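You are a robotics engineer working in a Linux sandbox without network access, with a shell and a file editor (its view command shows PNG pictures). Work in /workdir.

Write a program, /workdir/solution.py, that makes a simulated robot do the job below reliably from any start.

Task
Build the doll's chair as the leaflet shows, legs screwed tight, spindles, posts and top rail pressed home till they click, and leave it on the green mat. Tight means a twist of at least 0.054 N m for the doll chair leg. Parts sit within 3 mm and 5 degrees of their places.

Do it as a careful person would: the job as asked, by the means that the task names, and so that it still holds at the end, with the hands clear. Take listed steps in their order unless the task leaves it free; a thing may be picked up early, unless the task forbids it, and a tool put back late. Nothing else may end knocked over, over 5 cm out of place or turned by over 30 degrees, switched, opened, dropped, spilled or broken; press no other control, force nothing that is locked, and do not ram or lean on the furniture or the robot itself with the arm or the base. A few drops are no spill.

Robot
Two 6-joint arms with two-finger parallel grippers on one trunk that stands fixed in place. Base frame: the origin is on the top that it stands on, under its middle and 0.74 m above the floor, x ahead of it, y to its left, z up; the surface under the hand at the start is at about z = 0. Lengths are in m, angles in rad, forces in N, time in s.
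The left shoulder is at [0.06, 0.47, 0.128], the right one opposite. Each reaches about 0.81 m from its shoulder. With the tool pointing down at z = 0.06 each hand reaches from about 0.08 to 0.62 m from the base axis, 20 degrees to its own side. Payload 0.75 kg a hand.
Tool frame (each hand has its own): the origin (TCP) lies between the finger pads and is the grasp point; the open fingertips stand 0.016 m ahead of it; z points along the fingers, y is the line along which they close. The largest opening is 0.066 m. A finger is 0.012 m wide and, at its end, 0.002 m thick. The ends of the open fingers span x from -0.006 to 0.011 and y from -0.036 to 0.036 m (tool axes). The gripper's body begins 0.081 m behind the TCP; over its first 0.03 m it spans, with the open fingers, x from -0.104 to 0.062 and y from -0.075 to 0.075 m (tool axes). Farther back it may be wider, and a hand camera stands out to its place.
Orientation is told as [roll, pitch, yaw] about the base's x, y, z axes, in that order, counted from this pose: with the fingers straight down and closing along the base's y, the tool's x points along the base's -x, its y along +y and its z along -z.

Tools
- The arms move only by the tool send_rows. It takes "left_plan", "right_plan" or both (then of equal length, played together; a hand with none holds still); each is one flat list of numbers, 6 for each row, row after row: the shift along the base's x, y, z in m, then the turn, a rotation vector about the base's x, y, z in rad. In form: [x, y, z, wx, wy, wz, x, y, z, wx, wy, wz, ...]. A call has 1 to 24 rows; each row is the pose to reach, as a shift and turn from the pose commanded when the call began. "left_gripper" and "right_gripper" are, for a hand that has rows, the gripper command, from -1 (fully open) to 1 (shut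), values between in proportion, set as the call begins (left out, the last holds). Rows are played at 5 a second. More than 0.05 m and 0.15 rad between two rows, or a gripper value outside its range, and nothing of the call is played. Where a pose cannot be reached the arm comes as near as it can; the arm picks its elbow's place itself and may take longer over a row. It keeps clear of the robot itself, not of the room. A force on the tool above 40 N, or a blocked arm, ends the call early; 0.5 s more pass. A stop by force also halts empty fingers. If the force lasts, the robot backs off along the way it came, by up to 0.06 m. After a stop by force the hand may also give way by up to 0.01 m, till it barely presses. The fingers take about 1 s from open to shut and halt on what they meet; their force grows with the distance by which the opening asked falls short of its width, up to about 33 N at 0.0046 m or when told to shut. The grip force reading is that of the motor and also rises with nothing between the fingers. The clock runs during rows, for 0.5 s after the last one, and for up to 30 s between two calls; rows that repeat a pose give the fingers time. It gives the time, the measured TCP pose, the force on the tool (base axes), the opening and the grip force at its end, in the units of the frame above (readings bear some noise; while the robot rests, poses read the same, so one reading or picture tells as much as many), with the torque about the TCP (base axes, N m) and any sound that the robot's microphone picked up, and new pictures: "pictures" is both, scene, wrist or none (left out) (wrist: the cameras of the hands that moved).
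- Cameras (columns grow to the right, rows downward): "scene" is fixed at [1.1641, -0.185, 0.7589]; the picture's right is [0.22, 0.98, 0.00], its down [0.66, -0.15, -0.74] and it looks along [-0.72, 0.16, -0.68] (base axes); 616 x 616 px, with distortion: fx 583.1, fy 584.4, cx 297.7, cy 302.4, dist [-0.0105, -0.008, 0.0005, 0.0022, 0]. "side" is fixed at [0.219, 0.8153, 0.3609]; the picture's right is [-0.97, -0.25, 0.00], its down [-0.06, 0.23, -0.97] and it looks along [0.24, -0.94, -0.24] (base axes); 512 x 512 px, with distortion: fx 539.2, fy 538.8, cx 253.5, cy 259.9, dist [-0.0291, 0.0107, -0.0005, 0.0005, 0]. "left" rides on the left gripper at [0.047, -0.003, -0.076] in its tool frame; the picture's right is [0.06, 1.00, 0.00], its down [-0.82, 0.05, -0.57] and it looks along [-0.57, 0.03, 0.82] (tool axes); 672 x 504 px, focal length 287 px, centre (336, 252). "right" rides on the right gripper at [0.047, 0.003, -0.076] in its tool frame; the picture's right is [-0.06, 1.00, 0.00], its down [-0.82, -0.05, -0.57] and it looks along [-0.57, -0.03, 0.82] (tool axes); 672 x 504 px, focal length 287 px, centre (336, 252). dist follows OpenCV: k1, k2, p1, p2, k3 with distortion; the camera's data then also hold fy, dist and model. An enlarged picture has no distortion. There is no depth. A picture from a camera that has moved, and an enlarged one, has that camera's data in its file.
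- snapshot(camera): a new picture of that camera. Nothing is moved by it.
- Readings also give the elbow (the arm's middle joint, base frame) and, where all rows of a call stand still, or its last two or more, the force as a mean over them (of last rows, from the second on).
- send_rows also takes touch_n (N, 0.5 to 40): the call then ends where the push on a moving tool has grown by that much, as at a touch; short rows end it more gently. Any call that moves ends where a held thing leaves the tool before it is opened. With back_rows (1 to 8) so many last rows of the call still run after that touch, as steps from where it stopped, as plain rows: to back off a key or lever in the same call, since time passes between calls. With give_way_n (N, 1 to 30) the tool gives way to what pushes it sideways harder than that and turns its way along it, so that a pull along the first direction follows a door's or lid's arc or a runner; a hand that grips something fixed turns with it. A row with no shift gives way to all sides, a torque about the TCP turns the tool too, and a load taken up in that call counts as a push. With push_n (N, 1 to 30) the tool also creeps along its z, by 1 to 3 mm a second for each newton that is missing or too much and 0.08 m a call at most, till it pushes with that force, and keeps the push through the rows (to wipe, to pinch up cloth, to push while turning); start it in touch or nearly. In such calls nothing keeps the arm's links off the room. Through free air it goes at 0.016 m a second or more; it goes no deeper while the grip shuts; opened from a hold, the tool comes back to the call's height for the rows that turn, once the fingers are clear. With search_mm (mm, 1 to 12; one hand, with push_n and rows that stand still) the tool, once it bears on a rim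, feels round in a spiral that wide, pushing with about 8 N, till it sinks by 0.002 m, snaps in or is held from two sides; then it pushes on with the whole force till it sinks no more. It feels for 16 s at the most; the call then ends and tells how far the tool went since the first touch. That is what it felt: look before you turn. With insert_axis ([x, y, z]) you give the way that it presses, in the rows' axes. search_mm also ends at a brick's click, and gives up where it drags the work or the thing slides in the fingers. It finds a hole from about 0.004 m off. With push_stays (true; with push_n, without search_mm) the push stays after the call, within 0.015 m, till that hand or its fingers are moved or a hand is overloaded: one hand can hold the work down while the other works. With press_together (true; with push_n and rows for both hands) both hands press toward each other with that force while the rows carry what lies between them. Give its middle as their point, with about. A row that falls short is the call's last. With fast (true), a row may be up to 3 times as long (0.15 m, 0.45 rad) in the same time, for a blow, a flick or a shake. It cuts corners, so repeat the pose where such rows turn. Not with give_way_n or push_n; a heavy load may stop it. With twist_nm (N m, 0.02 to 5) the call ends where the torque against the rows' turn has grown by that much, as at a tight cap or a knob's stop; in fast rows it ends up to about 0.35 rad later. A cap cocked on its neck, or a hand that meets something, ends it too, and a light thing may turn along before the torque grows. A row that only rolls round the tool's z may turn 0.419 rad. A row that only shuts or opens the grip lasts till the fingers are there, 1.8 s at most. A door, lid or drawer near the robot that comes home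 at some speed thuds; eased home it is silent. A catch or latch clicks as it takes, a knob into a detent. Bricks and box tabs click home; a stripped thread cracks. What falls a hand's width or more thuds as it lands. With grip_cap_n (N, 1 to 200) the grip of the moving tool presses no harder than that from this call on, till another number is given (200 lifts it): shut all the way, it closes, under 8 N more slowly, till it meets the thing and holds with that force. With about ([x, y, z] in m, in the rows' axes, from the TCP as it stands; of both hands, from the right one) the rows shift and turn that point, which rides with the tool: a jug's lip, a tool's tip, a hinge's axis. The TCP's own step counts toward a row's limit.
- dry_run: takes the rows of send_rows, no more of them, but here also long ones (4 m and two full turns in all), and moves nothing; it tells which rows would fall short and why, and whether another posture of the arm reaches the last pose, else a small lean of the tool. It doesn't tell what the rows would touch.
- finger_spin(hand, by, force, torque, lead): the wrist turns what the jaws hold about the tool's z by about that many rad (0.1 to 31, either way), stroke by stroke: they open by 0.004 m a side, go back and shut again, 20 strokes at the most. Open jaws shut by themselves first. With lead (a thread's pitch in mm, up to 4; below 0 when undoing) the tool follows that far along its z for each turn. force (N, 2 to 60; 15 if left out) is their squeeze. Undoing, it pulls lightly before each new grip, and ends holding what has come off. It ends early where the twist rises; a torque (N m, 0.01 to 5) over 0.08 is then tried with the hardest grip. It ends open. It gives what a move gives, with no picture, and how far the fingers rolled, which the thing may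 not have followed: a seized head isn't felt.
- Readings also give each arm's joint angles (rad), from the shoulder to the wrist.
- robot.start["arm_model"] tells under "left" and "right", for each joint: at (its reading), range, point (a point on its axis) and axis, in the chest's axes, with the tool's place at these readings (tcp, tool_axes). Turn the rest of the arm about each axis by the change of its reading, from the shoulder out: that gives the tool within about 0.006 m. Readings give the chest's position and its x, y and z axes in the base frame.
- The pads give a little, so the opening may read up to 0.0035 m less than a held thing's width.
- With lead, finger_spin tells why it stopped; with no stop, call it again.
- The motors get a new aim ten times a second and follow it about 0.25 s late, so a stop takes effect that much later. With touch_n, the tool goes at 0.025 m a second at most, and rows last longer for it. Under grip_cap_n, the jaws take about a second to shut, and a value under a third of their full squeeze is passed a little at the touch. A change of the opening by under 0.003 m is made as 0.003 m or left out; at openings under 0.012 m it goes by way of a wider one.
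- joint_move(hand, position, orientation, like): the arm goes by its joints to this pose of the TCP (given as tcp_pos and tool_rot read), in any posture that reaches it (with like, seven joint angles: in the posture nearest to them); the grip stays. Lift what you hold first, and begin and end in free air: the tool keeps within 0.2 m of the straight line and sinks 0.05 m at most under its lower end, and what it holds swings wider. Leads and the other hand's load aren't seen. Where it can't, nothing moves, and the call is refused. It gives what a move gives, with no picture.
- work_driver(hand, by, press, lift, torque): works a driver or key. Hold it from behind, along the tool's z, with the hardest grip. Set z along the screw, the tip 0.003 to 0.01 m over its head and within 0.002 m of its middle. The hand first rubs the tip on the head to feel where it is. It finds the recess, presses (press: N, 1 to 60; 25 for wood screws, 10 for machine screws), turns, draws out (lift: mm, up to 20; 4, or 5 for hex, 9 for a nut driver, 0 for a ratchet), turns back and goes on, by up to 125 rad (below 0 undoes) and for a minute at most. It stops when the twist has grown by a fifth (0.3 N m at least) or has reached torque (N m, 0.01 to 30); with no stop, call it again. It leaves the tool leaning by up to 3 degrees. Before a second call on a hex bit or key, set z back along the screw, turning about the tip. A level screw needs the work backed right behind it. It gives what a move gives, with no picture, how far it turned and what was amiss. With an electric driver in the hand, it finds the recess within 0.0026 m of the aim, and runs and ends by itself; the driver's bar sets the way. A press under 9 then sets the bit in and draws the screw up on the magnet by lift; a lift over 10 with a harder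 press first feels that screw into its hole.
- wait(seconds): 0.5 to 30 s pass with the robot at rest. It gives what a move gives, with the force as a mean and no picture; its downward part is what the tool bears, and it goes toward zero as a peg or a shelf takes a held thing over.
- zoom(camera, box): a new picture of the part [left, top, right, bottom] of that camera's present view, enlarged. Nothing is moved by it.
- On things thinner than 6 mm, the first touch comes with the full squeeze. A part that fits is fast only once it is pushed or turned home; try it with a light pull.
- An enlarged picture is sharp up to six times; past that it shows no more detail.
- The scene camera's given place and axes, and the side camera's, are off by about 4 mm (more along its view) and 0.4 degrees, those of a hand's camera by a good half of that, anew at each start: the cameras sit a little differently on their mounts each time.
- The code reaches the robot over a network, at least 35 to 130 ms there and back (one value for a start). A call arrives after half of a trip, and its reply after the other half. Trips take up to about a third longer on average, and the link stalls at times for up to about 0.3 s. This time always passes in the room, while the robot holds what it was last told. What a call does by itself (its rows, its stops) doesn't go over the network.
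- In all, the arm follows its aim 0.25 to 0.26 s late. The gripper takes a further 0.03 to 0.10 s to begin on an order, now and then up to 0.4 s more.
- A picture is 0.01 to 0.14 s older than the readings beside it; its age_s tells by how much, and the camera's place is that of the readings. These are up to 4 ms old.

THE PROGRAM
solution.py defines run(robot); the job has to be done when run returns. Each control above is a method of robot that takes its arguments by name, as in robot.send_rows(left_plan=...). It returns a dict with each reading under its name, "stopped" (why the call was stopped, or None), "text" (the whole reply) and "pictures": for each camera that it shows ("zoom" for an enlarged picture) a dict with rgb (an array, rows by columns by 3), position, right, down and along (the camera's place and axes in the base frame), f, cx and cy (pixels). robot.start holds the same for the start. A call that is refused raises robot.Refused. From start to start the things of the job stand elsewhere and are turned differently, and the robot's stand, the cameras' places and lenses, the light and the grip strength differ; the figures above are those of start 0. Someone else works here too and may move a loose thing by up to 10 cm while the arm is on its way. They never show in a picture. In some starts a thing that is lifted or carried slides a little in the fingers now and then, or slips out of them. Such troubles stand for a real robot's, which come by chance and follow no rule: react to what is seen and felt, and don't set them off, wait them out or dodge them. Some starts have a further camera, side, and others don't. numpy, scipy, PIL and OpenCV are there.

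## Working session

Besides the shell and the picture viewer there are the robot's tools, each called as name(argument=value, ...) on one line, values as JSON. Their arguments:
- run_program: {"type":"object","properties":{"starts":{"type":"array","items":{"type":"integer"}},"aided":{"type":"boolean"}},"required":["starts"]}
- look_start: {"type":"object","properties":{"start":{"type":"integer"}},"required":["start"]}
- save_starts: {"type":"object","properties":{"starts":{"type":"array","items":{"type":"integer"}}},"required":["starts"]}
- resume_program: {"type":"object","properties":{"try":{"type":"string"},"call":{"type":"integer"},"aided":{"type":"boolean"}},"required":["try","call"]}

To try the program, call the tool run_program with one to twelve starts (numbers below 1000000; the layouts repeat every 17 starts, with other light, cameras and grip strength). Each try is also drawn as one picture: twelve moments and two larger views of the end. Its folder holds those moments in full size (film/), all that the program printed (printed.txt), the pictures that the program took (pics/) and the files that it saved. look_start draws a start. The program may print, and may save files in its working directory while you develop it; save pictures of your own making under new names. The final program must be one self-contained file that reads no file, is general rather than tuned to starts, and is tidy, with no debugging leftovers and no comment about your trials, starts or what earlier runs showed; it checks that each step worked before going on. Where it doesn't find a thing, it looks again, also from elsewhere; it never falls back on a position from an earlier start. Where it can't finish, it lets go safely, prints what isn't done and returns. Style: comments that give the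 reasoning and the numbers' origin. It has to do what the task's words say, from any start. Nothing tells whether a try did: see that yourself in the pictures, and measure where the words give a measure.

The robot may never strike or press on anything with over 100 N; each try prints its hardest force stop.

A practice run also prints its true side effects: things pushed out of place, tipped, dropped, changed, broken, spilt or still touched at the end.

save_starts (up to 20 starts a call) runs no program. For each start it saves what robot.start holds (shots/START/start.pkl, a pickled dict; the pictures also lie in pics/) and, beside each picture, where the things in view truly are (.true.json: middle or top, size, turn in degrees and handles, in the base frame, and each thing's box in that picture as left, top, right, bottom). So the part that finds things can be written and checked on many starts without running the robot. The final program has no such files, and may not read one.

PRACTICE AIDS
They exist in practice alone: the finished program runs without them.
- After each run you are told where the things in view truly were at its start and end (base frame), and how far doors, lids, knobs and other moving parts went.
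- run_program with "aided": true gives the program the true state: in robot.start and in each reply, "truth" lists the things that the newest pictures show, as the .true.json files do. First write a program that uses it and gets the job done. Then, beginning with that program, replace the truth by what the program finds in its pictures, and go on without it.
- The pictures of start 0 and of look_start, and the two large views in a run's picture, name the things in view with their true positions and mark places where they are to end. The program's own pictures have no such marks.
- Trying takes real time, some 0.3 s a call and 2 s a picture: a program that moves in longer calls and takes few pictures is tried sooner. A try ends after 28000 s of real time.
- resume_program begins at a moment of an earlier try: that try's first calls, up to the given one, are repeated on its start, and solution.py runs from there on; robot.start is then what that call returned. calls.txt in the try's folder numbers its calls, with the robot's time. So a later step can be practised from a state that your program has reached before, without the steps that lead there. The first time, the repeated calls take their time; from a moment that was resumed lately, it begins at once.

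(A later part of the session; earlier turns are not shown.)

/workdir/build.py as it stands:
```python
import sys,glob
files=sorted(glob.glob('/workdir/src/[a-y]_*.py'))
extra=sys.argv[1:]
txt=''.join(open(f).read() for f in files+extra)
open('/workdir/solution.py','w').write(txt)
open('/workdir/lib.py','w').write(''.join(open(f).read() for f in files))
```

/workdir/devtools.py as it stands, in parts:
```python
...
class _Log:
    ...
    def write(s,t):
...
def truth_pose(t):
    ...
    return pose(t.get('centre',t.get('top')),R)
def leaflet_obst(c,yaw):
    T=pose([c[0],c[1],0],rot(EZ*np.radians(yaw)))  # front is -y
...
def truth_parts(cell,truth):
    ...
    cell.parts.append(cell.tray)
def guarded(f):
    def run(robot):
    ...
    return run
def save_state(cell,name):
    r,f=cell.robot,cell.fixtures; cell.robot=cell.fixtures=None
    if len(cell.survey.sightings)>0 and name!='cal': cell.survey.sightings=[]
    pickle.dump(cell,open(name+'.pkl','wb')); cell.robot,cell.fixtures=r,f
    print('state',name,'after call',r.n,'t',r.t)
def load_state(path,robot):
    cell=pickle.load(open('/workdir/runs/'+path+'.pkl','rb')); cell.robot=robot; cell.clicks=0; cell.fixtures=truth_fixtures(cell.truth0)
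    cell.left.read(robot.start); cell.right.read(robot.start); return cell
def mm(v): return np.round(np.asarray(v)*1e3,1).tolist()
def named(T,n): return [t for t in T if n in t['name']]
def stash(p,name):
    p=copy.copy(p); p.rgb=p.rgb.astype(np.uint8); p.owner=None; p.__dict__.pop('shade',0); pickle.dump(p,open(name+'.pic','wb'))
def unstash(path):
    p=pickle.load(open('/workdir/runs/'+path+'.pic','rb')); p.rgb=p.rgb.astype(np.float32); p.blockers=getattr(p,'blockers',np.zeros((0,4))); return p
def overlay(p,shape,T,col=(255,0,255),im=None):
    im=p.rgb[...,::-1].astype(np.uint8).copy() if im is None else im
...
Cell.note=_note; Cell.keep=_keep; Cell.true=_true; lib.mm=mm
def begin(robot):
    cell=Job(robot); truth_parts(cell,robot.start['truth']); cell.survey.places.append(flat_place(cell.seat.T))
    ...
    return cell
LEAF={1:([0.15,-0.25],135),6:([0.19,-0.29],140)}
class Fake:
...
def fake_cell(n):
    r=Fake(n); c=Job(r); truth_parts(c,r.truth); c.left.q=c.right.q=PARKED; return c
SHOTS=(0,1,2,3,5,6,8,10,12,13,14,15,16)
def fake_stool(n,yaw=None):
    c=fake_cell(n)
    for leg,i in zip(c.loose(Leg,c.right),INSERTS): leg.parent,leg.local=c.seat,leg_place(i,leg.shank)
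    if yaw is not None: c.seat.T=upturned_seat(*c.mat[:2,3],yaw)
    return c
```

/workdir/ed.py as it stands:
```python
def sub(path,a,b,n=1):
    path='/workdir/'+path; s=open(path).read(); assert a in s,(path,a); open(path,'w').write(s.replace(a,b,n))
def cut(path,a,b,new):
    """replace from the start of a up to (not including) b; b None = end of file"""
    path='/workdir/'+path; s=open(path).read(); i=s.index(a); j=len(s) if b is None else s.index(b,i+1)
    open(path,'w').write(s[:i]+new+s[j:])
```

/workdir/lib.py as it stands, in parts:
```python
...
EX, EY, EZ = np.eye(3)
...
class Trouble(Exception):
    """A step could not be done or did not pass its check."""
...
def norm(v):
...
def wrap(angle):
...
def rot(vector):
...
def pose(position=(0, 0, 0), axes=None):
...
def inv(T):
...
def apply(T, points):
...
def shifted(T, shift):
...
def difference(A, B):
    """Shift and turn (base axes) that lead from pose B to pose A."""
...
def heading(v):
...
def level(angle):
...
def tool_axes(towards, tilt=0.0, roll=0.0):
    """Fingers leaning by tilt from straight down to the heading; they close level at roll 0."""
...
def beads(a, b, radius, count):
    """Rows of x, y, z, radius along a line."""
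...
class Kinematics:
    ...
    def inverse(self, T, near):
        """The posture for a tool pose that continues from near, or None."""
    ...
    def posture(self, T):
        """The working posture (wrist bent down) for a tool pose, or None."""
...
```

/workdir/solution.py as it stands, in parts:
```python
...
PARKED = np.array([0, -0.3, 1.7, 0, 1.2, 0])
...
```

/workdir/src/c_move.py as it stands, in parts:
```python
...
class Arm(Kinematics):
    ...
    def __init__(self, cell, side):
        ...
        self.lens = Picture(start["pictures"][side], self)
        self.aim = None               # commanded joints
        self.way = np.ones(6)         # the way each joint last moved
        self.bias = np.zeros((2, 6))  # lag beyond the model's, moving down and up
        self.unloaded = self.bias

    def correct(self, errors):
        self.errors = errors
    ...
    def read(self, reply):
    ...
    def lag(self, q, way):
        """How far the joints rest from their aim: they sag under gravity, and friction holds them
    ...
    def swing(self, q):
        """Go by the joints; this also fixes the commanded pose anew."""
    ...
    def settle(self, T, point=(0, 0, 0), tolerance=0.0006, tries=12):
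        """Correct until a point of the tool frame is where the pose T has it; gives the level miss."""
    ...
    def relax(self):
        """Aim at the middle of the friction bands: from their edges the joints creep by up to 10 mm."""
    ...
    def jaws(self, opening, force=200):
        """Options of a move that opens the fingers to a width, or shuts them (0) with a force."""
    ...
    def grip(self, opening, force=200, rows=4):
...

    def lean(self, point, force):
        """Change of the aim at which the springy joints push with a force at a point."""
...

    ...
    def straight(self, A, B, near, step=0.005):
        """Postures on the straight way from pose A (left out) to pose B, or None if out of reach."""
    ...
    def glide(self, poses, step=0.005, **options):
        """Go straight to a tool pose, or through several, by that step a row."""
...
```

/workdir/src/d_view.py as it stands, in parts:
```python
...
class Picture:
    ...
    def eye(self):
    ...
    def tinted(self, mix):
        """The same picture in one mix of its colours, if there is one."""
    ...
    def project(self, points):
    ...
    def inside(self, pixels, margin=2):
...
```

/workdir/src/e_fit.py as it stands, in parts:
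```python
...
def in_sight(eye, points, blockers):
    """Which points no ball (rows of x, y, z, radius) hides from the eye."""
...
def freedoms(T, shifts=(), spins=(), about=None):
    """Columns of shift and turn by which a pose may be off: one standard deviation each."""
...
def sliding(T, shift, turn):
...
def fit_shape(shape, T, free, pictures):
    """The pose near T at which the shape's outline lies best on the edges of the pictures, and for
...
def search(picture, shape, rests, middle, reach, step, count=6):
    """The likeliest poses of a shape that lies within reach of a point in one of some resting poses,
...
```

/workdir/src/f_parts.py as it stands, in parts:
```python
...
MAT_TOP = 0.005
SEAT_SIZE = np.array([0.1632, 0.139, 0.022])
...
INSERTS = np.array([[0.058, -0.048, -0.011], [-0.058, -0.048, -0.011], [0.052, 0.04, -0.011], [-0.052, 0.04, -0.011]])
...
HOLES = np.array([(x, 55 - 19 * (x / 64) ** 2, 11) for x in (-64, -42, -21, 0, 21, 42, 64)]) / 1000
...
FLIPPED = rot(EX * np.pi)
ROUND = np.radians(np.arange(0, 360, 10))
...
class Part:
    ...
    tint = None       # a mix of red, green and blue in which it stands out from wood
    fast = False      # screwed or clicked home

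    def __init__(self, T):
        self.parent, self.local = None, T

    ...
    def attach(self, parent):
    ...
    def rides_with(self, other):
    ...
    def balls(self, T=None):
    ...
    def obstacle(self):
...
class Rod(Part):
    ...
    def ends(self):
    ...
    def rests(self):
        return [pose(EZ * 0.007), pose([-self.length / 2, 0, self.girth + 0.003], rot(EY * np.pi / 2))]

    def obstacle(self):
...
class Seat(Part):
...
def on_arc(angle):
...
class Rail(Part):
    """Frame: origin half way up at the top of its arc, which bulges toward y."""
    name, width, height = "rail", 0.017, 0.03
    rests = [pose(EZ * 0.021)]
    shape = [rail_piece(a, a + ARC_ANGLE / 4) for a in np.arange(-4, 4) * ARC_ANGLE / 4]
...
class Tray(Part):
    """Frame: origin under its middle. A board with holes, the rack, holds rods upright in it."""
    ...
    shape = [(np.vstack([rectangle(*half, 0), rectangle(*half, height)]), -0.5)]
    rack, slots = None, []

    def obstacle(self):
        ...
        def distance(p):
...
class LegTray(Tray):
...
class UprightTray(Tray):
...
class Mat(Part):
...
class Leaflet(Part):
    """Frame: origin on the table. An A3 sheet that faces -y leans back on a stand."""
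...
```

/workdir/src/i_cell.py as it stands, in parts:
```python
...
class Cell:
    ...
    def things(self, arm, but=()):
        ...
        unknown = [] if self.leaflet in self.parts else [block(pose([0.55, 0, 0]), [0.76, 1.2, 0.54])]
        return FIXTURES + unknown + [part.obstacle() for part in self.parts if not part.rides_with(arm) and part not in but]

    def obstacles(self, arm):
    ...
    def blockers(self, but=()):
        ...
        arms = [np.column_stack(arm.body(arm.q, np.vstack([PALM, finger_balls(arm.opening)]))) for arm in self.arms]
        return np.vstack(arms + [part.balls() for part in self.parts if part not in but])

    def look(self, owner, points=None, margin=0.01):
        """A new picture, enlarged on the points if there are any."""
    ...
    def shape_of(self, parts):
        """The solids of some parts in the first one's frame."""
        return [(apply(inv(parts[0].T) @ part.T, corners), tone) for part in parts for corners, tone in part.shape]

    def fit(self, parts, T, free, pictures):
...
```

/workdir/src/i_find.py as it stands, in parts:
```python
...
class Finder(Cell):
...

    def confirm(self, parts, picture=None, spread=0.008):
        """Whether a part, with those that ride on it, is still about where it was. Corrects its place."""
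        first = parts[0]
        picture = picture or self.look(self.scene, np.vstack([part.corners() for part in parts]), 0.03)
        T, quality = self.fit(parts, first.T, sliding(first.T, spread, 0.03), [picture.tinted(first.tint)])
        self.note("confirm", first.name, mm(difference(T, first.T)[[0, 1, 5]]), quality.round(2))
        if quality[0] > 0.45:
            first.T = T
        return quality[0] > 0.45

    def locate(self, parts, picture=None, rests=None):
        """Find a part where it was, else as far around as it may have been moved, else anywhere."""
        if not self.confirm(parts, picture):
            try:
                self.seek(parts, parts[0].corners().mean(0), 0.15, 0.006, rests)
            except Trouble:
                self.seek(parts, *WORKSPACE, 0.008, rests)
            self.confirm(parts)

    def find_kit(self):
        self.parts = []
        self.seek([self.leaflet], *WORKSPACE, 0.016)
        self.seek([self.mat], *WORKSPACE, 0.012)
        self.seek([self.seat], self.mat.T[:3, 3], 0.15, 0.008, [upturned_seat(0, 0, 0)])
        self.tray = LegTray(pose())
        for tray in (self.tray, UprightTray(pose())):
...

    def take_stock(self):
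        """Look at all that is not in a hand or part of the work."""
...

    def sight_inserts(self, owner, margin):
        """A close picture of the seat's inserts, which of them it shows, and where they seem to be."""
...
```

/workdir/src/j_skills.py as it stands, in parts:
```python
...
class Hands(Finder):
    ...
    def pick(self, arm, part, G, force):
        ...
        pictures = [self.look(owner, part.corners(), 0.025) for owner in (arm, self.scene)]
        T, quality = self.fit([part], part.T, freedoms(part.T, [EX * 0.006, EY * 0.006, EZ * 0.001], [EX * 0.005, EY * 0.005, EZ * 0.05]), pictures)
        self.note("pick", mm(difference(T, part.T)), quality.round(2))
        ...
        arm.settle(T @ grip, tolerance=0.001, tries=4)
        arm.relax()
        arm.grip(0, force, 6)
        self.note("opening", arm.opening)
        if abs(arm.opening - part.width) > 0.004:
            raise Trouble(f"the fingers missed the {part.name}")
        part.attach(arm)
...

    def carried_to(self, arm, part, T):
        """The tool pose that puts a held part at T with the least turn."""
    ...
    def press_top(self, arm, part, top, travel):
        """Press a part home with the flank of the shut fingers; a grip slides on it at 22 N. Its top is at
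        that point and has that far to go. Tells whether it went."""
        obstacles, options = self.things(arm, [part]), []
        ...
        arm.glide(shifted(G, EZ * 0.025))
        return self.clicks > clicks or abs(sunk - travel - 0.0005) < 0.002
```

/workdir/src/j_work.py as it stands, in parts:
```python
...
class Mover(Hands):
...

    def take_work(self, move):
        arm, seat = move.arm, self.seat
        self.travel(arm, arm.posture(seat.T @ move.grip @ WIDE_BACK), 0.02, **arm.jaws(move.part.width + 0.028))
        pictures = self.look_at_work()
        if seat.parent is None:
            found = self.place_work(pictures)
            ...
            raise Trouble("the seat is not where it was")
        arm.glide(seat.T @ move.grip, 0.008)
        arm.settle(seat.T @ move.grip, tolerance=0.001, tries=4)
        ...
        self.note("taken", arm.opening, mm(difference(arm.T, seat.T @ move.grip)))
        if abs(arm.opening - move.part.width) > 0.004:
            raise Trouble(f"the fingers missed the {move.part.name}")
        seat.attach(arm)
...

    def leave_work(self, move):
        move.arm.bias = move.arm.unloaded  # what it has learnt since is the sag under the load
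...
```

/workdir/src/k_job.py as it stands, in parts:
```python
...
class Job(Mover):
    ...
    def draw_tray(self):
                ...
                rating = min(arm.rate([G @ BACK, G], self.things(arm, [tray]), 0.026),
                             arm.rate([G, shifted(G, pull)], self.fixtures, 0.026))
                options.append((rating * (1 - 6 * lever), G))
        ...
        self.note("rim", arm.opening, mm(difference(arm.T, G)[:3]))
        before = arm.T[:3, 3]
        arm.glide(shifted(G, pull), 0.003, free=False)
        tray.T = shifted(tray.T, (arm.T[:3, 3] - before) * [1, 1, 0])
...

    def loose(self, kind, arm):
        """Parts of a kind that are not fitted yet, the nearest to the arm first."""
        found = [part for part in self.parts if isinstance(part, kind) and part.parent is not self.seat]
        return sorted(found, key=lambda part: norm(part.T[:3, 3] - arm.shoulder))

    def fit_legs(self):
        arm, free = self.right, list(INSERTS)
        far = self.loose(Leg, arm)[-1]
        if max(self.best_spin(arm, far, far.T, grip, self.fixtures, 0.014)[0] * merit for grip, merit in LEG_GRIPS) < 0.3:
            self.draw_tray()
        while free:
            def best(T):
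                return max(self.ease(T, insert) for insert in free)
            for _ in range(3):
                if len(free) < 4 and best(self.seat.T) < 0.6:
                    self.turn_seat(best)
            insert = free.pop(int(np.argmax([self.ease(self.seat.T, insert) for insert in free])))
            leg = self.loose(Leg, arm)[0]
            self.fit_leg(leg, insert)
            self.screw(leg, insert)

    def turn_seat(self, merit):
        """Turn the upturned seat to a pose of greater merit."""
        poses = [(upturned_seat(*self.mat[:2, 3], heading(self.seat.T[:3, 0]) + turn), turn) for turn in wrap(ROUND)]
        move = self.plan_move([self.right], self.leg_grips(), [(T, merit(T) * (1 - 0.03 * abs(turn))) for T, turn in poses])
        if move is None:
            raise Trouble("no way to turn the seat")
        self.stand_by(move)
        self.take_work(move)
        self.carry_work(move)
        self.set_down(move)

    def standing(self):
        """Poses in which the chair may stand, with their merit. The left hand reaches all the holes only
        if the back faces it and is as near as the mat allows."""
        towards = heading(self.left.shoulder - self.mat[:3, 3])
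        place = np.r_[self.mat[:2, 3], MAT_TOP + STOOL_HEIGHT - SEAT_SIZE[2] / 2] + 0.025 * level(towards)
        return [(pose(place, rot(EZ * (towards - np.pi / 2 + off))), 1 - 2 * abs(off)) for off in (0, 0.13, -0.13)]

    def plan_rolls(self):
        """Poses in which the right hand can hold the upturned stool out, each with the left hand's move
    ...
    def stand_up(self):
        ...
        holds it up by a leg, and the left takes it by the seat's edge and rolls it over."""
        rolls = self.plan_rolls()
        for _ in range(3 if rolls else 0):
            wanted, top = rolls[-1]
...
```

```bash
cd /workdir && python3 - <<'E'
from ed import *
import re
s=open('src/k_job.py').read()
s=s.replace('self.mat[:2, 3]','self.mat.T[:2, 3]').replace('self.mat[:3, 3]','self.mat.T[:3, 3]').replace('self.fixtures','[self.leaflet.obstacle()]')
open('src/k_job.py','w').write(s)

# ---- finder: hidden parts, lost parts, one tray at a time
cut('src/i_find.py','    def confirm(self','    def find_kit','''    def confirm(self, parts, picture=None, spread=0.008):
        """Whether a part, with those that ride on it, is still about where it was, as far as the scene
        camera can tell. Corrects its place."""
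        first, corners = parts[0], np.vstack([part.corners() for part in parts])
        picture = picture or self.look(self.scene, corners, 0.03)
        if np.mean(in_sight(picture.eye, corners, self.blockers(parts)) & picture.inside(picture.project(corners))) < 0.3:
            return True
        T, quality = self.fit(parts, first.T, sliding(first.T, spread, 0.03), [picture.tinted(first.tint)])
        if quality[0] < 0.6 or norm(T[:3, 3] - first.T[:3, 3]) > 0.003: self.note("confirm", first.name, mm(difference(T, first.T)[[0, 1, 5]]), quality.round(2))
        if quality[0] > 0.45:
            first.T = T
        return quality[0] > 0.45

    def locate(self, parts, rests=None):
        """Find a part where it was, else as far around as it may have been moved, else anywhere."""
        first = parts[0]
        if first.lost or not self.confirm(parts):
            try:
                self.seek(parts, first.corners().mean(0), 0.15, 0.006, rests)
            except Trouble:
                self.seek(parts, *WORKSPACE, 0.008, rests)
            first.lost = False
            self.confirm(parts)

''')
cut('src/i_find.py','    def take_stock(self','    def sight_inserts','''    def check_tray(self, tray):
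        """See that what should be on a tray is there, and find what has gone."""
        picture = self.look(self.scene, np.vstack([tray.corners(), tray.corners() + EZ * 0.12]), 0.02)
        contents = [part for part in self.parts if part.parent is tray]
        rods = [part for part in contents if isinstance(part, Rod)]
        if len(rods) > 2:  # they show the tray's place better than its pale rim does
            T, quality = self.fit(rods, rods[0].T, sliding(rods[0].T, 0.008, 0.03), [picture])
            tray.T = T @ inv(rods[0].local) if quality[0] > 0.5 else tray.T
        for part in contents:
            if not self.confirm([part], picture, 0.003):
                part.attach(None)
                self.locate([part])

    def take_stock(self):
        """Look at all that is not in a hand or part of the work."""
        for part in sorted(self.parts, key=lambda part: part.lost):
            if isinstance(part, Tray):
                self.check_tray(part)
            elif part.parent is None and part is not self.seat:
                self.locate([part])

''')
sub('src/f_parts.py','''    fast = False      # screwed or clicked home
''','''    fast = False      # screwed or clicked home
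    lost = False      # known not to be at its pose
''')
sub('src/i_cell.py','[part.balls() for part in self.parts if part not in but])\n\n    def look','[part.balls() for part in self.parts if part not in but and not part.lost])\n\n    def look')
sub('src/i_cell.py','for part in self.parts if not part.rides_with(arm) and part not in but]','for part in self.parts\n                                     if not (part.rides_with(arm) or part in but or part.lost)]')

# ---- arm: remembers the width of its grasp
sub('src/c_move.py','''        self.unloaded = self.bias
''','''        self.unloaded = self.bias
        self.grasp = 0.0              # the opening with which it took its load
''')
sub('src/c_move.py','''    def lean(self, point''','''    def take(self, part, force):
        """Shut the fingers on a part."""
        self.relax()
        self.grip(0, force, 6)
        self.grasp, self.unloaded = self.opening, self.bias.copy()
        if abs(self.opening - part.width) > 0.004:
            raise Trouble(f"the fingers missed the {part.name}")

    def holds(self):
        return abs(self.opening - self.grasp) < 0.004

    def lean(self, point''')
cut('src/j_skills.py','''        T, quality = self.fit([part], part.T, freedoms(part.T, [EX * 0.006''','''    def carried_to''','''        tip = 0.005 if isinstance(part.parent, Tray) else 0.05  # astray, it may lie on something
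        T, quality = self.fit([part], part.T, freedoms(part.T, [EX * 0.006, EY * 0.006, EZ * (0.001 + 0.1 * tip)],
                                                       [EX * tip, EY * tip, EZ * 0.05]), pictures)
        self.note("pick", part.name, mm(difference(T, part.T)), quality.round(2))
        self.keep("pick", pictures, [part], T)
        if quality.mean() < 0.4:
            raise Trouble(f"the {part.name} is not where it was")
        part.T = T
        arm.glide(T @ grip, 0.008)
        arm.settle(T @ grip, tolerance=0.001, tries=4)
        arm.take(part, force)
        part.attach(arm)
        arm.glide(shifted(arm.T, EZ * HOVER), 0.006)

''')
cut('src/j_work.py','''        arm.relax()
        arm.grip(0, 200, 6)''','    def leave_work','''        arm.take(move.part, 200)
        self.note("taken", arm.opening, mm(difference(arm.T, seat.T @ move.grip)))
        seat.attach(arm)

''')
cut('src/j_work.py','''        pictures = self.look_at_work()
        if seat.parent is None:''','''        arm.glide(seat.T @ move.grip, 0.008)''','''        if seat.parent is not None:
            self.place_aloft()
        elif not self.place_work(self.look_at_work()):
            raise Trouble("the seat is not where it was")
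''')
sub('src/j_work.py','''    def take_work(self, move):''','''    def place_aloft(self):
        """Find how the work hangs in the hand that holds it."""
        seat, pictures = self.seat, self.look_at_work()
        for spread in (1, 3):
            T, quality = self.fit(self.work, seat.T, spread * freedoms(seat.T, np.eye(3) * 0.005, np.eye(3) * 0.04), pictures)
            self.note("aloft", mm(difference(T, seat.T)), quality.round(2))
            if quality.mean() > 0.42:
                seat.T = T
                self.keep("aloft", pictures, self.work)
                return
        raise Trouble("the work does not hang as it should")

    def take_work(self, move):''')
sub('src/j_work.py','''        if abs(arm.opening - move.part.width) > 0.004:
            raise Trouble("the work slipped''','''        if not arm.holds():
            raise Trouble("the work slipped''')
sub('src/j_work.py','''        arm, seat = move.arm, self.seat
        arm.glide(shifted(move.path[-1]''','''        arm, seat = move.arm, self.seat
        self.place_aloft()
        arm.glide(shifted(move.path[-1]''')
open('src/j_work.py','a').write('''
    def move_work(self, arms, grips, goals):
        move = self.plan_move(arms, grips, goals)
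        if move is None:
            raise Trouble("no way to move the work")
        self.stand_by(move)
        self.take_work(move)
        self.carry_work(move)
        self.set_down(move)
''')

# ---- fetching and restaging
open('src/j_skills.py','a').write('''
    def loose(self, kind, arm):
        """Parts of a kind that are not fitted yet, the nearest to the arm first."""
        found = [part for part in self.parts if isinstance(part, kind) and part.parent is not self.seat]
        return sorted(found, key=lambda part: norm(part.T[:3, 3] - arm.shoulder))

    def free_places(self, arm, part):
        """Random poses in which a part can lie on a tray or on the table, among the other things."""
        trays = [tray for tray in self.parts if isinstance(tray, Tray)]
        known = np.vstack([thing.corners() for thing in trays + [self.mat, self.leaflet]])
        hull, things = cv2.convexHull(np.float32(known[:, :2])), self.things(arm, [part])
        for _ in range(6000):
            T = pose(arm.shoulder * [1, 1, 0] + self.draw.uniform(0.3, 0.6) * level(self.draw.uniform(-1.5, 1.5)))
            on_tray = any(np.all(np.abs(apply(inv(tray.T), T[:3, 3])[:2]) < tray.half) for tray in trays)
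            T = shifted(T @ spin(self.draw.uniform(0, 2 * np.pi)) @ part.rests[-1], EZ * Tray.floor * on_tray)
            points = part.balls(T)[:, :3] + EZ * 0.005  # raised clear of what it lies on
            if (min((distance(points) - part.beads[:, 3]).min() for distance in things) > 0.003 and self.mat.obstacle()(points).min() > 0.03
                    and all(cv2.pointPolygonTest(hull, point[:2].tolist(), False) > 0 for point in points[[0, -1]])):
                yield T

    def plan_restage(self, carrier, arm, part, goal, grips, least):
        """Rating, place and first grip of a way to lay a part down from where it can be taken to its goal."""
        now, best = part.T, (least, None, None)
        ahead = [(grip, merit) for grip, merit in grips if self.best_spin(arm, part, goal, grip, self.things(arm, [part]), 0.004)[0] > 0.1]
        for count, T in enumerate(itertools.islice(self.free_places(carrier, part), 300)):
            part.T = T
            second = self.plan_grip(arm, [part], goal, ahead)[0]
            part.T = now
            if second > best[0]:
                first, _, G = self.plan_grip(carrier, [part], T, grips)
                best = max(best, (min(first, second), T, G), key=lambda b: b[0])
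            if best[0] > 0.7 - count / 400:
                break
        return best

    def fetch(self, arm, kind, goal, grips, force):
        """Get a part of a kind into the fingers, in a grip with which it can be put at the goal."""
        if self.load(arm) is not None:
            return self.load(arm)
        for tray in {part.parent for part in self.loose(kind, arm)} - {None}:
            self.check_tray(tray)
        rating, part, G = self.plan_grip(arm, self.loose(kind, arm), goal, grips)
        if rating < 0.15:
            stray = self.loose(kind, arm)[0]
            for carrier in (arm, self.other(arm)):
                better, T, first = self.plan_restage(carrier, arm, stray, goal, grips, 2 * rating)
                self.note("restage", carrier.name, round(rating, 2), round(better, 2), T is not None and mm(flat_place(T)))
                if T is not None:
                    self.pick(carrier, stray, first, force)
                    self.lay(carrier, stray, T)
                    self.park(carrier)
                    self.locate([stray])
                    rating, part, G = self.plan_grip(arm, [stray], goal, grips)
                    break
        if G is None:
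            raise Trouble(f"no grip on the {kind.name}")
        self.note("fetch", kind.name, round(rating, 2))
        self.pick(arm, part, G, force)
        return part
''')
sub('src/f_parts.py','rests = [pose(EZ * 0.021)]','rests = [pose(EZ * 0.021), pose(EZ * 0.015)]  # on a tray and on the table')
sub('src/f_parts.py','pose([-self.length / 2, 0, self.girth + 0.003]','pose([-self.length / 2, 0, self.girth]')

open('src/k_job.py','w').write('''

# ---------------------------------------------------------------- the legs

LEG_GRIPS = [(rod_grip(height, tilt, depth), merit - 0.1 * tilt) for tilt in np.arange(0.4, 1.35, 0.15)
             for height, depth, merit in ((0.114, 0.002, 1), (0.122, 0.007, 0.7))]  # the second reaches farther
THUMB_SPOTS = np.array([(x, y, -11) for y, row in ((-55, (0, 28, -28)), (55, (0, 22, -22)), (0, (66, -66, 0)), (-15, (66, -66)))
                        for x in row]) / 1000  # on the seat's underside, clear of the legs


def leg_place(insert, depth):
    """Pose of a leg in the seat's frame with its stud that deep in an insert."""
    return pose(insert + EZ * depth, FLIPPED)


class LegFitter(Mover):
    """Screws the legs into the upturned seat and stands the stool up."""

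    def vacant(self, place):
        """Whether an insert or hole of the seat has no part in it."""
        return all(norm(part.local[:3, 3] - place) > 0.015 for part in self.work[1:])

    def over_leg(self, arm, T):
        """Tool pose for a grip from straight above on a leg at T, the wrist rolled back."""
        return pose(apply(T, EZ * LEG_GRIP), tool_axes(heading(T[:3, 3] - arm.shoulder), roll=-2.4))

    def fit_leg(self):
        arm, free = self.right, [insert for insert in INSERTS if self.vacant(insert)]
        if self.load(arm) is None:
            self.make_way_for_legs(free)
        insert = max(free, key=lambda insert: self.ease(self.seat.T, insert))
        mouth = leg_place(insert, 0)
        leg = self.fetch(arm, Leg, self.seat.T @ mouth, LEG_GRIPS, 25)
        self.offer(arm, leg, mouth)
        self.enter(arm, leg, mouth, 0.004)  # the stud drops that far before its thread bites
        leg.parent, leg.local = self.seat, leg_place(insert, 0.004)
        self.release(arm, leg, 0.016)

    def make_way_for_legs(self, free):
        """Bring the farthest leg, and one of the free inserts, within the right hand's reach."""
        arm = self.right
        far, leaflet = self.loose(Leg, arm)[-1], [self.leaflet.obstacle()]
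        if not self.tray.drawn and far.parent is self.tray and all(
                self.best_spin(arm, far, far.T, grip, leaflet, 0.014)[0] * merit < 0.3 for grip, merit in LEG_GRIPS):
            self.draw_tray()

        def best(T):
            return max(self.ease(T, insert) for insert in free)
        for _ in range(3):
            if len(free) < 4 and best(self.seat.T) < 0.6:
                self.turn_seat(best)

    def screw(self, leg):
        arm, helper = self.right, self.left
        G = self.over_leg(arm, leg.T)
        self.travel(arm, arm.posture(shifted(G, EZ * 0.05)), 0.02, **arm.jaws(0.036))
        q = arm.inverse(G, arm.q)
        sweep = np.vstack([arm.balls(np.r_[q[:5], roll]) for roll in np.linspace(-2.9, 2.9, 14)])
        spots = [(spot, min(norm(spot - leg.T[:3, 3]) / 0.1, 1)) for spot in apply(self.seat.T, THUMB_SPOTS)]
        self.hold_down(helper, spots, sweep, 10)
        pictures = [self.look(owner, self.seat.corners(), 0.03) for owner in (self.scene, arm)]
        self.place_work(pictures)
        self.keep("screw", pictures, self.work)
        G = self.over_leg(arm, leg.T)
        arm.glide(G, 0.008)
        self.wind(arm, G[:3, 3])
        self.note("wound", mm(difference(arm.T, G)[:3]), self.true(leg))
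        leg.local, leg.fast = leg_place(leg.local[:3, 3] * [1, 1, 0] + INSERTS[0] * EZ, leg.shank), True
        arm.grip(0.034)
        self.let_up(helper)
        arm.glide(arm.T @ BACK, 0.01)

'''+re.search(r'    def wind\(.*?(?=    def loose)',s,re.S).group(0).replace('''        arm.relax()
        arm.grip(0, 20, 6)
        if abs(arm.opening - tray.width) > 0.003:
            raise Trouble("the fingers missed the tray's rim")
''','''        arm.take(tray, 20)
''').replace('''        before = arm.T[:3, 3]
''','''        before, tray.drawn = arm.T[:3, 3], True
''')+'''    def turn_seat(self, merit):
        """Turn the upturned seat to a pose of greater merit."""
        self.locate([self.mat])
        poses = [(upturned_seat(*self.mat.T[:2, 3], heading(self.seat.T[:3, 0]) + turn), turn) for turn in wrap(ROUND)]
        self.move_work([self.right], self.leg_grips(), [(T, merit(T) * (1 - 0.03 * abs(turn))) for T, turn in poses])

'''+re.search(r'    def standing\(.*?(?=    def steady)',s,re.S).group(0).replace('''        rolls = self.plan_rolls()
''','''        self.locate([self.mat])
        rolls = self.plan_rolls()
''').rstrip()+'''


# ---------------------------------------------------------------- the back

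def rail_grip(angle, tilt, roll):
    """Tool pose in the rail's frame, leaning along it. The part of the fingers that lies on the rail has
    its middle at that angle of the arc."""
    return pose(on_arc(angle) + level(-angle) * 0.012 * tilt ** 3 + EZ * 0.013, tool_axes(-angle, tilt, roll))


RAIL_GRIPS = [(rail_grip(angle, tilt, roll), 1 - abs(angle) - 0.3 * abs(tilt))
              for angle in (0, -0.2, 0.2) for tilt in np.arange(-0.75, 0.8, 0.15) for roll in (0, np.pi)]
UPRIGHT_GRIPS = [(rod_grip(0.104, tilt, 0.005), 0.9 + 0.07 * tilt) for tilt in (1.45, 1.3, 1.15, 1.0)]
UPRIGHTS = [(Spindle, hole) for hole in HOLES[1:6]] + [(Post, hole) for hole in HOLES[[0, 6]]]  # in the leaflet's order
FRONT_SPOTS = np.array([(x, y, 0.011) for x in (-0.04, 0, 0.04) for y in (-0.04, -0.02)])
STARTED = 0.005                                          # an upright stands in its hole this far above home
RAIL_HOME = pose(HOLES[3] + EZ * (0.106 + Rail.height / 2))


class BackFitter(LegFitter):
    """Presses the spindles, the posts and the top rail home."""

    def steady(self, arm, busy):
        """Hold the seat's front down: the holes lie behind the rear legs, so a push on them tips the chair."""
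        spots = [(apply(self.seat.T, spot), 1 - 4 * norm(spot[:2] - [0, -0.04])) for spot in FRONT_SPOTS]
        self.hold_down(arm, spots, busy, 8)

    def fit_upright(self, kind, hole):
        arm, mouth, started = self.left, pose(hole), pose(hole + EZ * (STARTED - kind.shank))
        rod = self.fetch(arm, kind, self.seat.T @ started, UPRIGHT_GRIPS, 200)
        self.offer(arm, rod, mouth)
        self.enter(arm, rod, mouth, 0.0)
        self.steady(self.right, arm.balls())
        G = self.carried_to(arm, rod, self.seat.T @ started)
        rod.parent, rod.local = self.seat, started
        self.note("started", mm(self.push(arm, G, G[:3, 3], 12)))
        self.release(arm, rod, 0.005, inv(arm.T) @ shifted(arm.T, EZ * 0.045))
        self.press_upright(rod, steadied=True)

    def press_upright(self, rod, steadied=False):
        if not steadied:
            self.steady(self.right, self.left.balls())
        self.press_top(self.left, rod, rod.ends[1], STARTED)
        rod.local, rod.fast = shifted(rod.local, -EZ * STARTED), True
        self.let_up(self.right)

    def fit_rail(self):
        arm, mouth = self.right, shifted(RAIL_HOME, EZ * 0.009)
        rail = self.fetch(arm, Rail, self.seat.T @ RAIL_HOME, RAIL_GRIPS, 200)
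        self.offer(arm, rail, mouth)
        self.enter(arm, rail, mouth, 0.005)  # it drops freely to within 3 mm of home
        rail.parent, rail.local = self.seat, shifted(RAIL_HOME, EZ * 0.002)
        arm.relax()
        self.release(arm, rail, 0.016)
        self.note(self.true(rail))

    def press_rail(self, rail):
        self.press_top(self.right, rail, apply(rail.T, EZ * Rail.height / 2), 0.002)
        rail.local, rail.fast = RAIL_HOME, True


# ---------------------------------------------------------------- the whole job

class Job(BackFitter):
    ready = False

    def prepare(self):
        for arm in self.arms:
            arm.swing(arm.inverse(shifted(arm.T, EZ * 0.02), arm.q))
            arm.glide(shifted(arm.T, EZ * max(0.33 - arm.T[2, 3], 0.01)), 0.02)  # to over the tallest thing
            self.park(arm)
        self.find_kit()
        self.calibrate_arms()
        self.take_stock()
        self.ready = True

    def well_placed(self):
        """Whether the chair has all its feet on the mat and its back to the left arm."""
        feet = apply(inv(self.mat.T) @ self.seat.T, INSERTS)[:, :2]
        off = difference(self.seat.T, self.standing()[0][0])
        return np.all(np.abs(feet) < Mat.size[:2] / 2 - 0.004) and norm(off[:3]) < 0.03 and norm(off[3:]) < 0.4

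    def shift_chair(self):
        self.locate([self.mat])
        self.move_work(self.arms, self.edge_grips(), self.standing())

    def next_step(self):
        """What is due now, in words and as a call, going by what is known of the work."""
        started = next((part for part in self.work[1:] if not part.fast), None)
        if not self.ready:
            return "finding the parts", self.prepare
        if isinstance(started, Leg):
            return "screwing a leg tight", lambda: self.screw(started)
        if self.loose(Leg, self.right):
            return "fitting a leg", self.fit_leg
        if self.seat.T[2, 2] < -0.9:
            return "standing the stool up", self.stand_up
        if not self.well_placed():
            return "standing the chair on the mat", self.shift_chair
        if started is not None:
            press = self.press_rail if isinstance(started, Rail) else self.press_upright
            return f"pressing the {started.name} home", lambda: press(started)
        for kind, hole in UPRIGHTS:
            if self.vacant(hole):
                return f"fitting a {kind.name}", lambda: self.fit_upright(kind, hole)
        if self.loose(Rail, self.right):
            return "fitting the top rail", self.fit_rail
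        return "the last check", self.finish

    def finish(self):
        for arm in self.arms:
            self.park(arm)
        self.locate([self.mat])
        if not self.place_work(self.look_at_work()):
            raise Trouble("the chair does not look as it should")
        self.done = self.well_placed()

    def withdraw(self, arm):
        """Free a hand from whatever it is touching. It keeps a load that it still holds."""
        load = self.load(arm)
        if load is not None and not arm.holds():
            load.attach(None)
            load.lost, arm.bias, load = True, arm.unloaded, None
        if load is None:
            arm.grip(min(arm.opening + (0.005 if arm.opening < 0.013 else 0.02), 0.066))
        for way in (EZ,) if load else (-arm.T[:3, 2], EZ):
            T = shifted(arm.T, way * 0.04)
            if arm.straight(arm.T, T, arm.q):
                arm.glide(T, 0.006, free=False)
                break
        arm.swing(arm.q - arm.lag(arm.q, arm.way))  # after a stop, the commanded pose is not known

    def recover(self):
        """Clear the hands and see how things stand."""
        for arm in sorted(self.arms, key=lambda arm: arm.squeeze < 5):
            self.withdraw(arm)
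        if self.seat.parent is not None:
            return self.put_work_down()
        for arm in self.arms:
            self.park(arm)
        if self.ready:
            self.locate(self.work, [upturned_seat(0, 0, 0)] if self.loose(Leg, self.right) else STOOL_RESTS)
            self.take_stock()

    def put_work_down(self):
        arm = self.seat.parent
        self.park(self.other(arm))
        self.place_aloft()
        goals = [(upturned_seat(*self.mat.T[:2, 3], yaw), 0.5) for yaw in ROUND] + ([] if self.loose(Leg, arm) else self.standing())
        move = self.plan_move([arm], [(inv(self.seat.local), Seat if arm.grasp > 0.019 else Leg, 1)], goals)
        if move is None:
            raise Trouble("no way to put the work down")
        self.carry_work(move)
        self.set_down(move)

    def build(self):
        self.done, troubles, upset = False, 0, False
        while not self.done and troubles < 8:
            what, step = ("getting clear", self.recover) if upset else self.next_step()
            self.note("==", what)
            try:
                step()
                upset = False
                self.checkpoint(what)
            except Trouble as trouble:
                print(f"While {what}: {trouble}")
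                self.mishap(trouble)
                troubles, upset = troubles + 1, True
        print("The chair is built." if self.done else f"Not done: {self.next_step()[0]}, and all after it.")


STOOL_RESTS = [upturned_seat(0, 0, 0), pose(EZ * (MAT_TOP + STOOL_HEIGHT - SEAT_SIZE[2] / 2))]


def run(robot):
    Job(robot).build()
''')
sub('src/f_parts.py','''    rack, slots = None, []
''','''    rack, slots, drawn = None, [], False
''')
sub('src/j_skills.py','''        return self.clicks > clicks or abs(sunk - travel - 0.0005) < 0.002
''','''        if self.clicks == clicks and abs(sunk - travel - 0.0005) > 0.002:  # a click between two calls goes unheard
            raise Trouble(f"the {part.name} does not click home")
''')
sub('src/j_skills.py','''that point and has that far to go. Tells whether it went."""''','''that point and has that far to go."""''')
E
python3 build.py && python3 -c "import lib" && sed -n '/def truth_fixtures/,/^def mm/p' devtools.py | head -5
```

```text
def truth_fixtures(truth):
    O=[lambda p:p[...,2], capsule([0,0,0],[0,0,1.1],0.045)]
    for t in named(truth,'leaflet'): O+=leaflet_obst(t['centre'],t['yaw'])
    return O
def truth_parts(cell,truth):
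```

```bash
cd /workdir && python3 - <<'E'
from ed import *
sub('src/i_cell.py','''        """The solids of some parts in the first one's frame."""
        return [(apply(inv(parts[0].T) @ part.T, corners), tone) for part in parts for corners, tone in part.shape]
''','''        """The solids of some parts in the first one's frame. The tenons of a fitted rod are left out."""
        return [(apply(inv(parts[0].T) @ part.T, corners), tone) for part in parts
                for corners, tone in part.shape[:1 if isinstance(part, Rod) and part.parent is self.seat else None]]
''')
cut('devtools.py','def leaflet_obst','def guarded','''def truth_parts(cell,truth,n=None):
    cell.truth0=truth
    cell.seat=Seat(truth_pose(named(truth,'seat')[0])); cell.mat.T=shifted(truth_pose(named(truth,'mat')[0]),-EZ*MAT_TOP)
    lf=named(truth,'leaflet'); c,yaw=(lf[0]['centre'],lf[0]['yaw']) if lf else LEAF[n]
    cell.leaflet.T=pose([c[0],c[1],0],rot(EZ*np.radians(yaw))); cell.parts=[cell.leaflet,cell.mat,cell.seat]
    for k,K in (('chair leg',Leg),('thin',Spindle),('post',Post)):
        cell.parts+=[K(pose(np.array(t['centre'])-EZ*K.length/2)) for t in named(truth,k)]
    cell.parts+=[Rail(truth_pose(t)@pose([0,0.0115,0])) for t in named(truth,'rail')]
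    legs=named(truth,'chair leg'); g=pose(np.mean([l['centre'] for l in legs],0)*[1,1,0],truth_pose(dict(legs[0],tilt=0))[:3,:3])
    cell.tray=LegTray(g@pose([0,.05,0]))
    po=named(truth,'post'); t2=UprightTray(pose(np.mean([l['centre'] for l in po],0)*[1,1,0],truth_pose(po[0])[:3,:3])@pose([0,-.02,0]))
    for p in cell.parts:
        if p.name in('leg','rail'): p.attach(cell.tray)
        if p.name in('spindle','post'): p.attach(t2)
    cell.parts+=[cell.tray,t2]
''')
cut('devtools.py','def save_state','def mm(v)','''def save_state(cell,name):
    r=cell.robot; cell.robot=None
    for o in (*cell.arms,cell.scene): o.lens.rgb=None
    pickle.dump(cell,open(name+'.pkl','wb')); cell.robot=r
def load_state(path,robot=None):
    cell=pickle.load(open('/workdir/runs/'+path+'.pkl','rb')); cell.robot=robot or Fake(0)
    if robot: cell.left.read(robot.start); cell.right.read(robot.start)
    return cell
def _checkpoint(s,what): save_state(s,f's{s.robot.n:04d}')
def _mishap(s,e):
    import traceback
    s.note('!! TROUBLE',e,[f'{t.name}:{t.lineno}' for t in traceback.extract_tb(e.__traceback__)[1:]]); save_state(s,f'x{s.robot.n:04d}')
    s.keep('trouble',[s.look(o) for o in (s.scene,*s.arms)],[p for p in s.parts if p.name not in('tray','mat','leaflet')])
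Cell.checkpoint=_checkpoint; Cell.mishap=_mishap
''')
cut('devtools.py','def begin(robot)','LEAF=','')
sub('devtools.py','truth_parts(c,r.truth); c.left.q','truth_parts(c,r.truth,n); c.left.q')
sub('devtools.py','leg.parent,leg.local=c.seat,leg_place(i,leg.shank)','leg.parent,leg.local,leg.fast=c.seat,leg_place(i,leg.shank),True')
sub('devtools.py','upturned_seat(*c.mat[:2,3],yaw)','upturned_seat(*c.mat.T[:2,3],yaw)')
open('devtools.py','a').write('''def fake_chair(n):
    c=fake_stool(n); c.seat.T=c.standing()[0][0]
    for K,h in UPRIGHTS:
        r=c.loose(K,c.left)[0]; r.parent,r.local,r.fast=c.seat,pose(h-EZ*.009),True
    return c
''')
E
python3 build.py && cat > t1.py <<'E'
from devtools import *
for n in (1,6):
    c=Job(Fake(n)); p=c.scene.lens.tinted(Leaflet.tint); p.blockers=c.blockers()
    X=search(p,Leaflet.shape,[pose()],*WORKSPACE,0.016)[0]; X,q=fit_shape(Leaflet.shape,X,sliding(X,.016,.06),[p]); print(n,flat_place(X),np.degrees(flat_place(X)[2]))
    LEAF[n]=(X[:2,3],np.degrees(flat_place(X)[2]))
for n in SHOTS:
    c=fake_chair(n); R=c.right; rail=c.loose(Rail,R)[0]; goal=c.seat.T@RAIL_HOME
    t=time.time(); r,_,G=c.plan_grip(R,[rail],goal,RAIL_GRIPS); t1=time.time()-t
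    top=max(c.best_spin(R,rail,rail.T,g,c.things(R,[rail]),0.02)[0] for g,m in RAIL_GRIPS)
    put=max(c.best_spin(R,rail,goal,g,c.things(R,[rail]),0.004)[0] for g,m in RAIL_GRIPS)
    t=time.time(); b,T,G=c.plan_restage(R,R,rail,goal,RAIL_GRIPS,0.0)
    print(n,'direct',round(r,2),'anypick',round(top,2),'anyput',round(put,2),'restage',round(b,2),T is not None and np.round(flat_place(T),2),round(t1,2),round(time.time()-t))
E
time python3 t1.py
```

```text
1 [ 0.17421048 -0.24279838  2.37336217] 135.98363562808393
6 [ 0.19191783 -0.2862541   2.56611776] 147.02771732498752
0 direct 0.0 anypick 1.0 anyput 1.0 restage 0.59 [ 0.16 -0.08  2.39] 0.04 3
1 direct 0.0 anypick 1.0 anyput 1.0 restage 0.72 [ 0.49 -0.41  2.5 ] 0.05 4
2 direct 0.0 anypick 1.0 anyput 1.0 restage 0.73 [ 0.41 -0.33 -1.24] 0.04 1
3 direct 0.1 anypick 0.52 anyput 1.0 restage 0.35 [ 0.39 -0.32 -1.22] 0.05 25
5 direct 0.53 anypick 1.0 anyput 1.0 restage 0.65 [ 0.56 -0.29 -0.52] 0.07 2
6 direct 0.0 anypick 1.0 anyput 1.0 restage 0.77 [ 0.16 -0.08  3.  ] 0.03 1
8 direct 0.0 anypick 1.0 anyput 1.0 restage 0.65 [ 0.25 -0.1   1.9 ] 0.03 1
10 direct 0.0 anypick 0.57 anyput 1.0 restage 0.35 [ 0.44 -0.27  2.86] 0.03 10
12 direct 0.0 anypick 0.62 anyput 1.0 restage 0.44 [ 0.55 -0.41 -0.83] 0.04 8
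13 direct 0.0 anypick 0.57 anyput 1.0 restage 0.35 [ 0.48 -0.37 -1.17] 0.03 15
14 direct 0.74 anypick 1.0 anyput 1.0 restage 0.74 [ 0.56 -0.29 -0.52] 0.02 0
15 direct 0.0 anypick 1.0 anyput 1.0 restage 0.52 [ 0.47 -0.3   0.99] 0.06 8
16 direct 0.0 anypick 1.0 anyput 1.0 restage 0.61 [ 0.54 -0.29  1.53] 0.04 3
real	1m27.373s
user	1m27.318s
sys	0m0.220s
```

```bash
cd /workdir && python3 - <<'E'
from ed import *
cut('src/j_skills.py','    def free_places','    def plan_restage','''    def free_places(self, arm, part):
        """Random poses in which a part can lie on a tray or on the table, among the other things and in
        the scene camera's sight."""
        trays = [tray for tray in self.parts if isinstance(tray, Tray)]
        known = np.vstack([thing.corners() for thing in trays + [self.mat, self.leaflet]])
        hull, things = cv2.convexHull(np.float32(known[:, :2])), self.things(arm, [part])
        work, view = np.vstack([fitted.balls() for fitted in self.work]), self.scene.lens
        for _ in range(6000):
            T = pose(arm.shoulder * [1, 1, 0] + self.draw.uniform(0.3, 0.6) * level(self.draw.uniform(-1.5, 1.5)))
            on_tray = any(np.all(np.abs(apply(inv(tray.T), T[:3, 3])[:2]) < tray.half) for tray in trays)
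            T = shifted(T @ spin(self.draw.uniform(0, 2 * np.pi)) @ part.rests[-1], EZ * Tray.floor * on_tray)
            points = part.balls(T)[:, :3] + EZ * 0.005  # raised clear of what it lies on
            if (all(cv2.pointPolygonTest(hull, point[:2].tolist(), False) > 0 for point in points[[0, -1]])
                    and self.mat.obstacle()(points).min() > 0.03
                    and min((distance(points) - part.beads[:, 3]).min() for distance in things) > 0.003
                    and in_sight(view.eye, points, work).all() and view.inside(view.project(points)).all()):
                yield T

''')
sub('devtools.py','LEAF={1:([0.15,-0.25],135),6:([0.19,-0.29],140)}','LEAF={1:([0.175,-0.246],136),6:([0.194,-0.293],147)}')
E
cat > e1.py <<'E'
import sys; sys.path.insert(0,'/workdir')
from devtools import *
@guarded
def run(robot):
    Job(robot).build()
E
python3 build.py && cp e1.py solution.py
```

```text
(no output)
```

run_program(starts=[0,4,13], aided=true)

```text
start 0: the program ran to its end; ended at 6 s after 7 calls; force stops 0; side effects: none; picture: runs/034_start0/film.png
truly, at the start (base frame, m): green mat top [0.434, -0.086, 0.005], turned 139.0 degrees; doll chair seat middle [0.434, -0.086, 0.016], turned 139.0 degrees; doll chair leg middle [0.743, -0.251, 0.074], turned 139.0 degrees; doll chair leg middle [0.675, -0.192, 0.074], turned 139.0 degrees; doll chair leg middle [0.694, -0.308, 0.074], turned 139.0 degrees; doll chair leg middle [0.626, -0.249, 0.074], turned 139.0 degrees; corner post middle [0.261, 0.074, 0.069], turned 145.0 degrees; thin spindle middle [0.325, 0.139, 0.069], turned 145.0 degrees; thin spindle middle [0.284, 0.167, 0.069], turned 145.0 degrees; thin spindle middle [0.212, 0.108, 0.069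], turned 145.0 degrees; thin spindle middle [0.243, 0.196, 0.069], turned 145.0 degrees; thin spindle middle [0.202, 0.225, 0.069], turned 145.0 degrees; corner post middle [0.163, 0.142, 0.069], turned 145.0 degrees; top rail middle [0.602, -0.345, 0.021], turned 139.0 degrees; spindle tray middle [0.223, 0.124, 0.008], turned 145.0 degrees; leaflet middle [0.189, -0.297, 0.133], turned 144.0 degrees
truly, at the end (base frame, m): green mat top [0.434, -0.086, 0.005], turned 139.0 degrees; doll chair seat middle [0.434, -0.086, 0.016], turned 139.0 degrees; doll chair leg middle [0.743, -0.251, 0.074], turned 139.0 degrees; doll chair leg middle [0.675, -0.192, 0.074], turned 139.0 degrees; doll chair leg middle [0.694, -0.308, 0.074], turned 139.0 degrees; doll chair leg middle [0.626, -0.249, 0.074], turned 139.0 degrees; corner post middle [0.261, 0.074, 0.069], turned 145.0 degrees; thin spindle middle [0.325, 0.139, 0.069], turned 145.0 degrees; thin spindle middle [0.284, 0.167, 0.069], turned 145.0 degrees; thin spindle middle [0.212, 0.108, 0.069], turned 145.0 degrees; thin spindle middle [0.243, 0.196, 0.069], turned 145.0 degrees; thin spindle middle [0.202, 0.225, 0.069], turned 145.0 degrees; corner post middle [0.163, 0.142, 0.069], turned 145.0 degrees; top rail middle [0.602, -0.345, 0.021], turned 139.0 degrees; leaflet middle [0.189, -0.297, 0.133], turned 144.0 degrees; spindle tray middle [0.223, 0.124, 0.008], turned 145.0 degrees
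While finding the parts: the left arm cannot reach that far
  r = _umath_linalg.det(a, signature=signature)
FAIL LinAlgError('SVD did not converge') ['run:5', 'build:2135', 'recover:2109', 'withdraw:2098', 'grip:403', 'command:343', 'difference:70', 'rotvec:39', 'scipy.spatial.transform._rotation.Rotation.from_matrix:1159', 'svd:1862', '_raise_linalgerror_svd_nonconvergence:172']

start 4: the simulator could not run this start; take another

start 13: the program ran to its end; ended at 4 s after 6 calls; force stops 0; side effects: none; picture: runs/034_start13/film.png
truly, at the start (base frame, m): green mat top [0.498, -0.12, 0.005], turned 49.0 degrees; doll chair seat middle [0.498, -0.12, 0.016], turned 49.0 degrees; doll chair leg middle [0.772, -0.295, 0.074], turned 130.0 degrees; doll chair leg middle [0.714, -0.226, 0.074], turned 130.0 degrees; doll chair leg middle [0.714, -0.343, 0.074], turned 130.0 degrees; doll chair leg middle [0.656, -0.274, 0.074], turned 130.0 degrees; corner post middle [0.289, 0.05, 0.069], turned 140.0 degrees; thin spindle middle [0.358, 0.11, 0.069], turned 140.0 degrees; thin spindle middle [0.32, 0.142, 0.069], turned 140.0 degrees; thin spindle middle [0.243, 0.089, 0.069], turned 140.0 degrees; thin spindle middle [0.282, 0.174, 0.069], turned 140.0 degrees; thin spindle middle [0.243, 0.206, 0.069], turned 140.0 degrees; corner post middle [0.197, 0.128, 0.069], turned 140.0 degrees; top rail middle [0.597, -0.401, 0.021], turned 141.0 degrees; leaflet middle [0.21, -0.298, 0.133], turned 131.0 degrees; spindle tray middle [0.256, 0.104, 0.008], turned 140.0 degrees
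truly, at the end (base frame, m): green mat top [0.498, -0.12, 0.005], turned 49.0 degrees; doll chair seat middle [0.498, -0.12, 0.016], turned 49.0 degrees; doll chair leg middle [0.772, -0.295, 0.074], turned 130.0 degrees; doll chair leg middle [0.714, -0.226, 0.074], turned 130.0 degrees; doll chair leg middle [0.714, -0.343, 0.074], turned 130.0 degrees; doll chair leg middle [0.656, -0.274, 0.074], turned 130.0 degrees; corner post middle [0.289, 0.05, 0.069], turned 140.0 degrees; thin spindle middle [0.358, 0.11, 0.069], turned 140.0 degrees; thin spindle middle [0.32, 0.142, 0.069], turned 140.0 degrees; thin spindle middle [0.243, 0.089, 0.069], turned 140.0 degrees; thin spindle middle [0.282, 0.174, 0.069], turned 140.0 degrees; thin spindle middle [0.243, 0.206, 0.069], turned 140.0 degrees; corner post middle [0.197, 0.128, 0.069], turned 140.0 degrees; top rail middle [0.597, -0.401, 0.021], turned 141.0 degrees; leaflet middle [0.21, -0.298, 0.133], turned 131.0 degrees; spindle tray middle [0.256, 0.104, 0.008], turned 140.0 degrees
While finding the parts: the left arm cannot reach that far
  r = _umath_linalg.det(a, signature=signature)
FAIL LinAlgError('SVD did not converge') ['run:5', 'build:2135', 'recover:2109', 'withdraw:2098', 'grip:403', 'command:343', 'difference:70', 'rotvec:39', 'scipy.spatial.transform._rotation.Rotation.from_matrix:1159', 'svd:1862', '_raise_linalgerror_svd_nonconvergence:172']
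```

```bash
cd /workdir && python3 - <<'E'
from ed import *
cut('src/k_job.py','''        for arm in self.arms:
            arm.swing(arm.inverse(shifted''','''        self.find_kit()''','''        for arm in self.arms:
            arm.swing(arm.q - [0, 0.04, 0, 0, 0, 0])
            self.travel(arm, np.r_[arm.q[0], PARKED[1:]])  # up first, as nothing is known yet of what stands about
            self.park(arm)
''')
sub('src/c_move.py','self.aim = None               # commanded joints','self.aim = self.q             # commanded joints')
E
python3 build.py && cp e1.py solution.py
```

```text
(no output)
```

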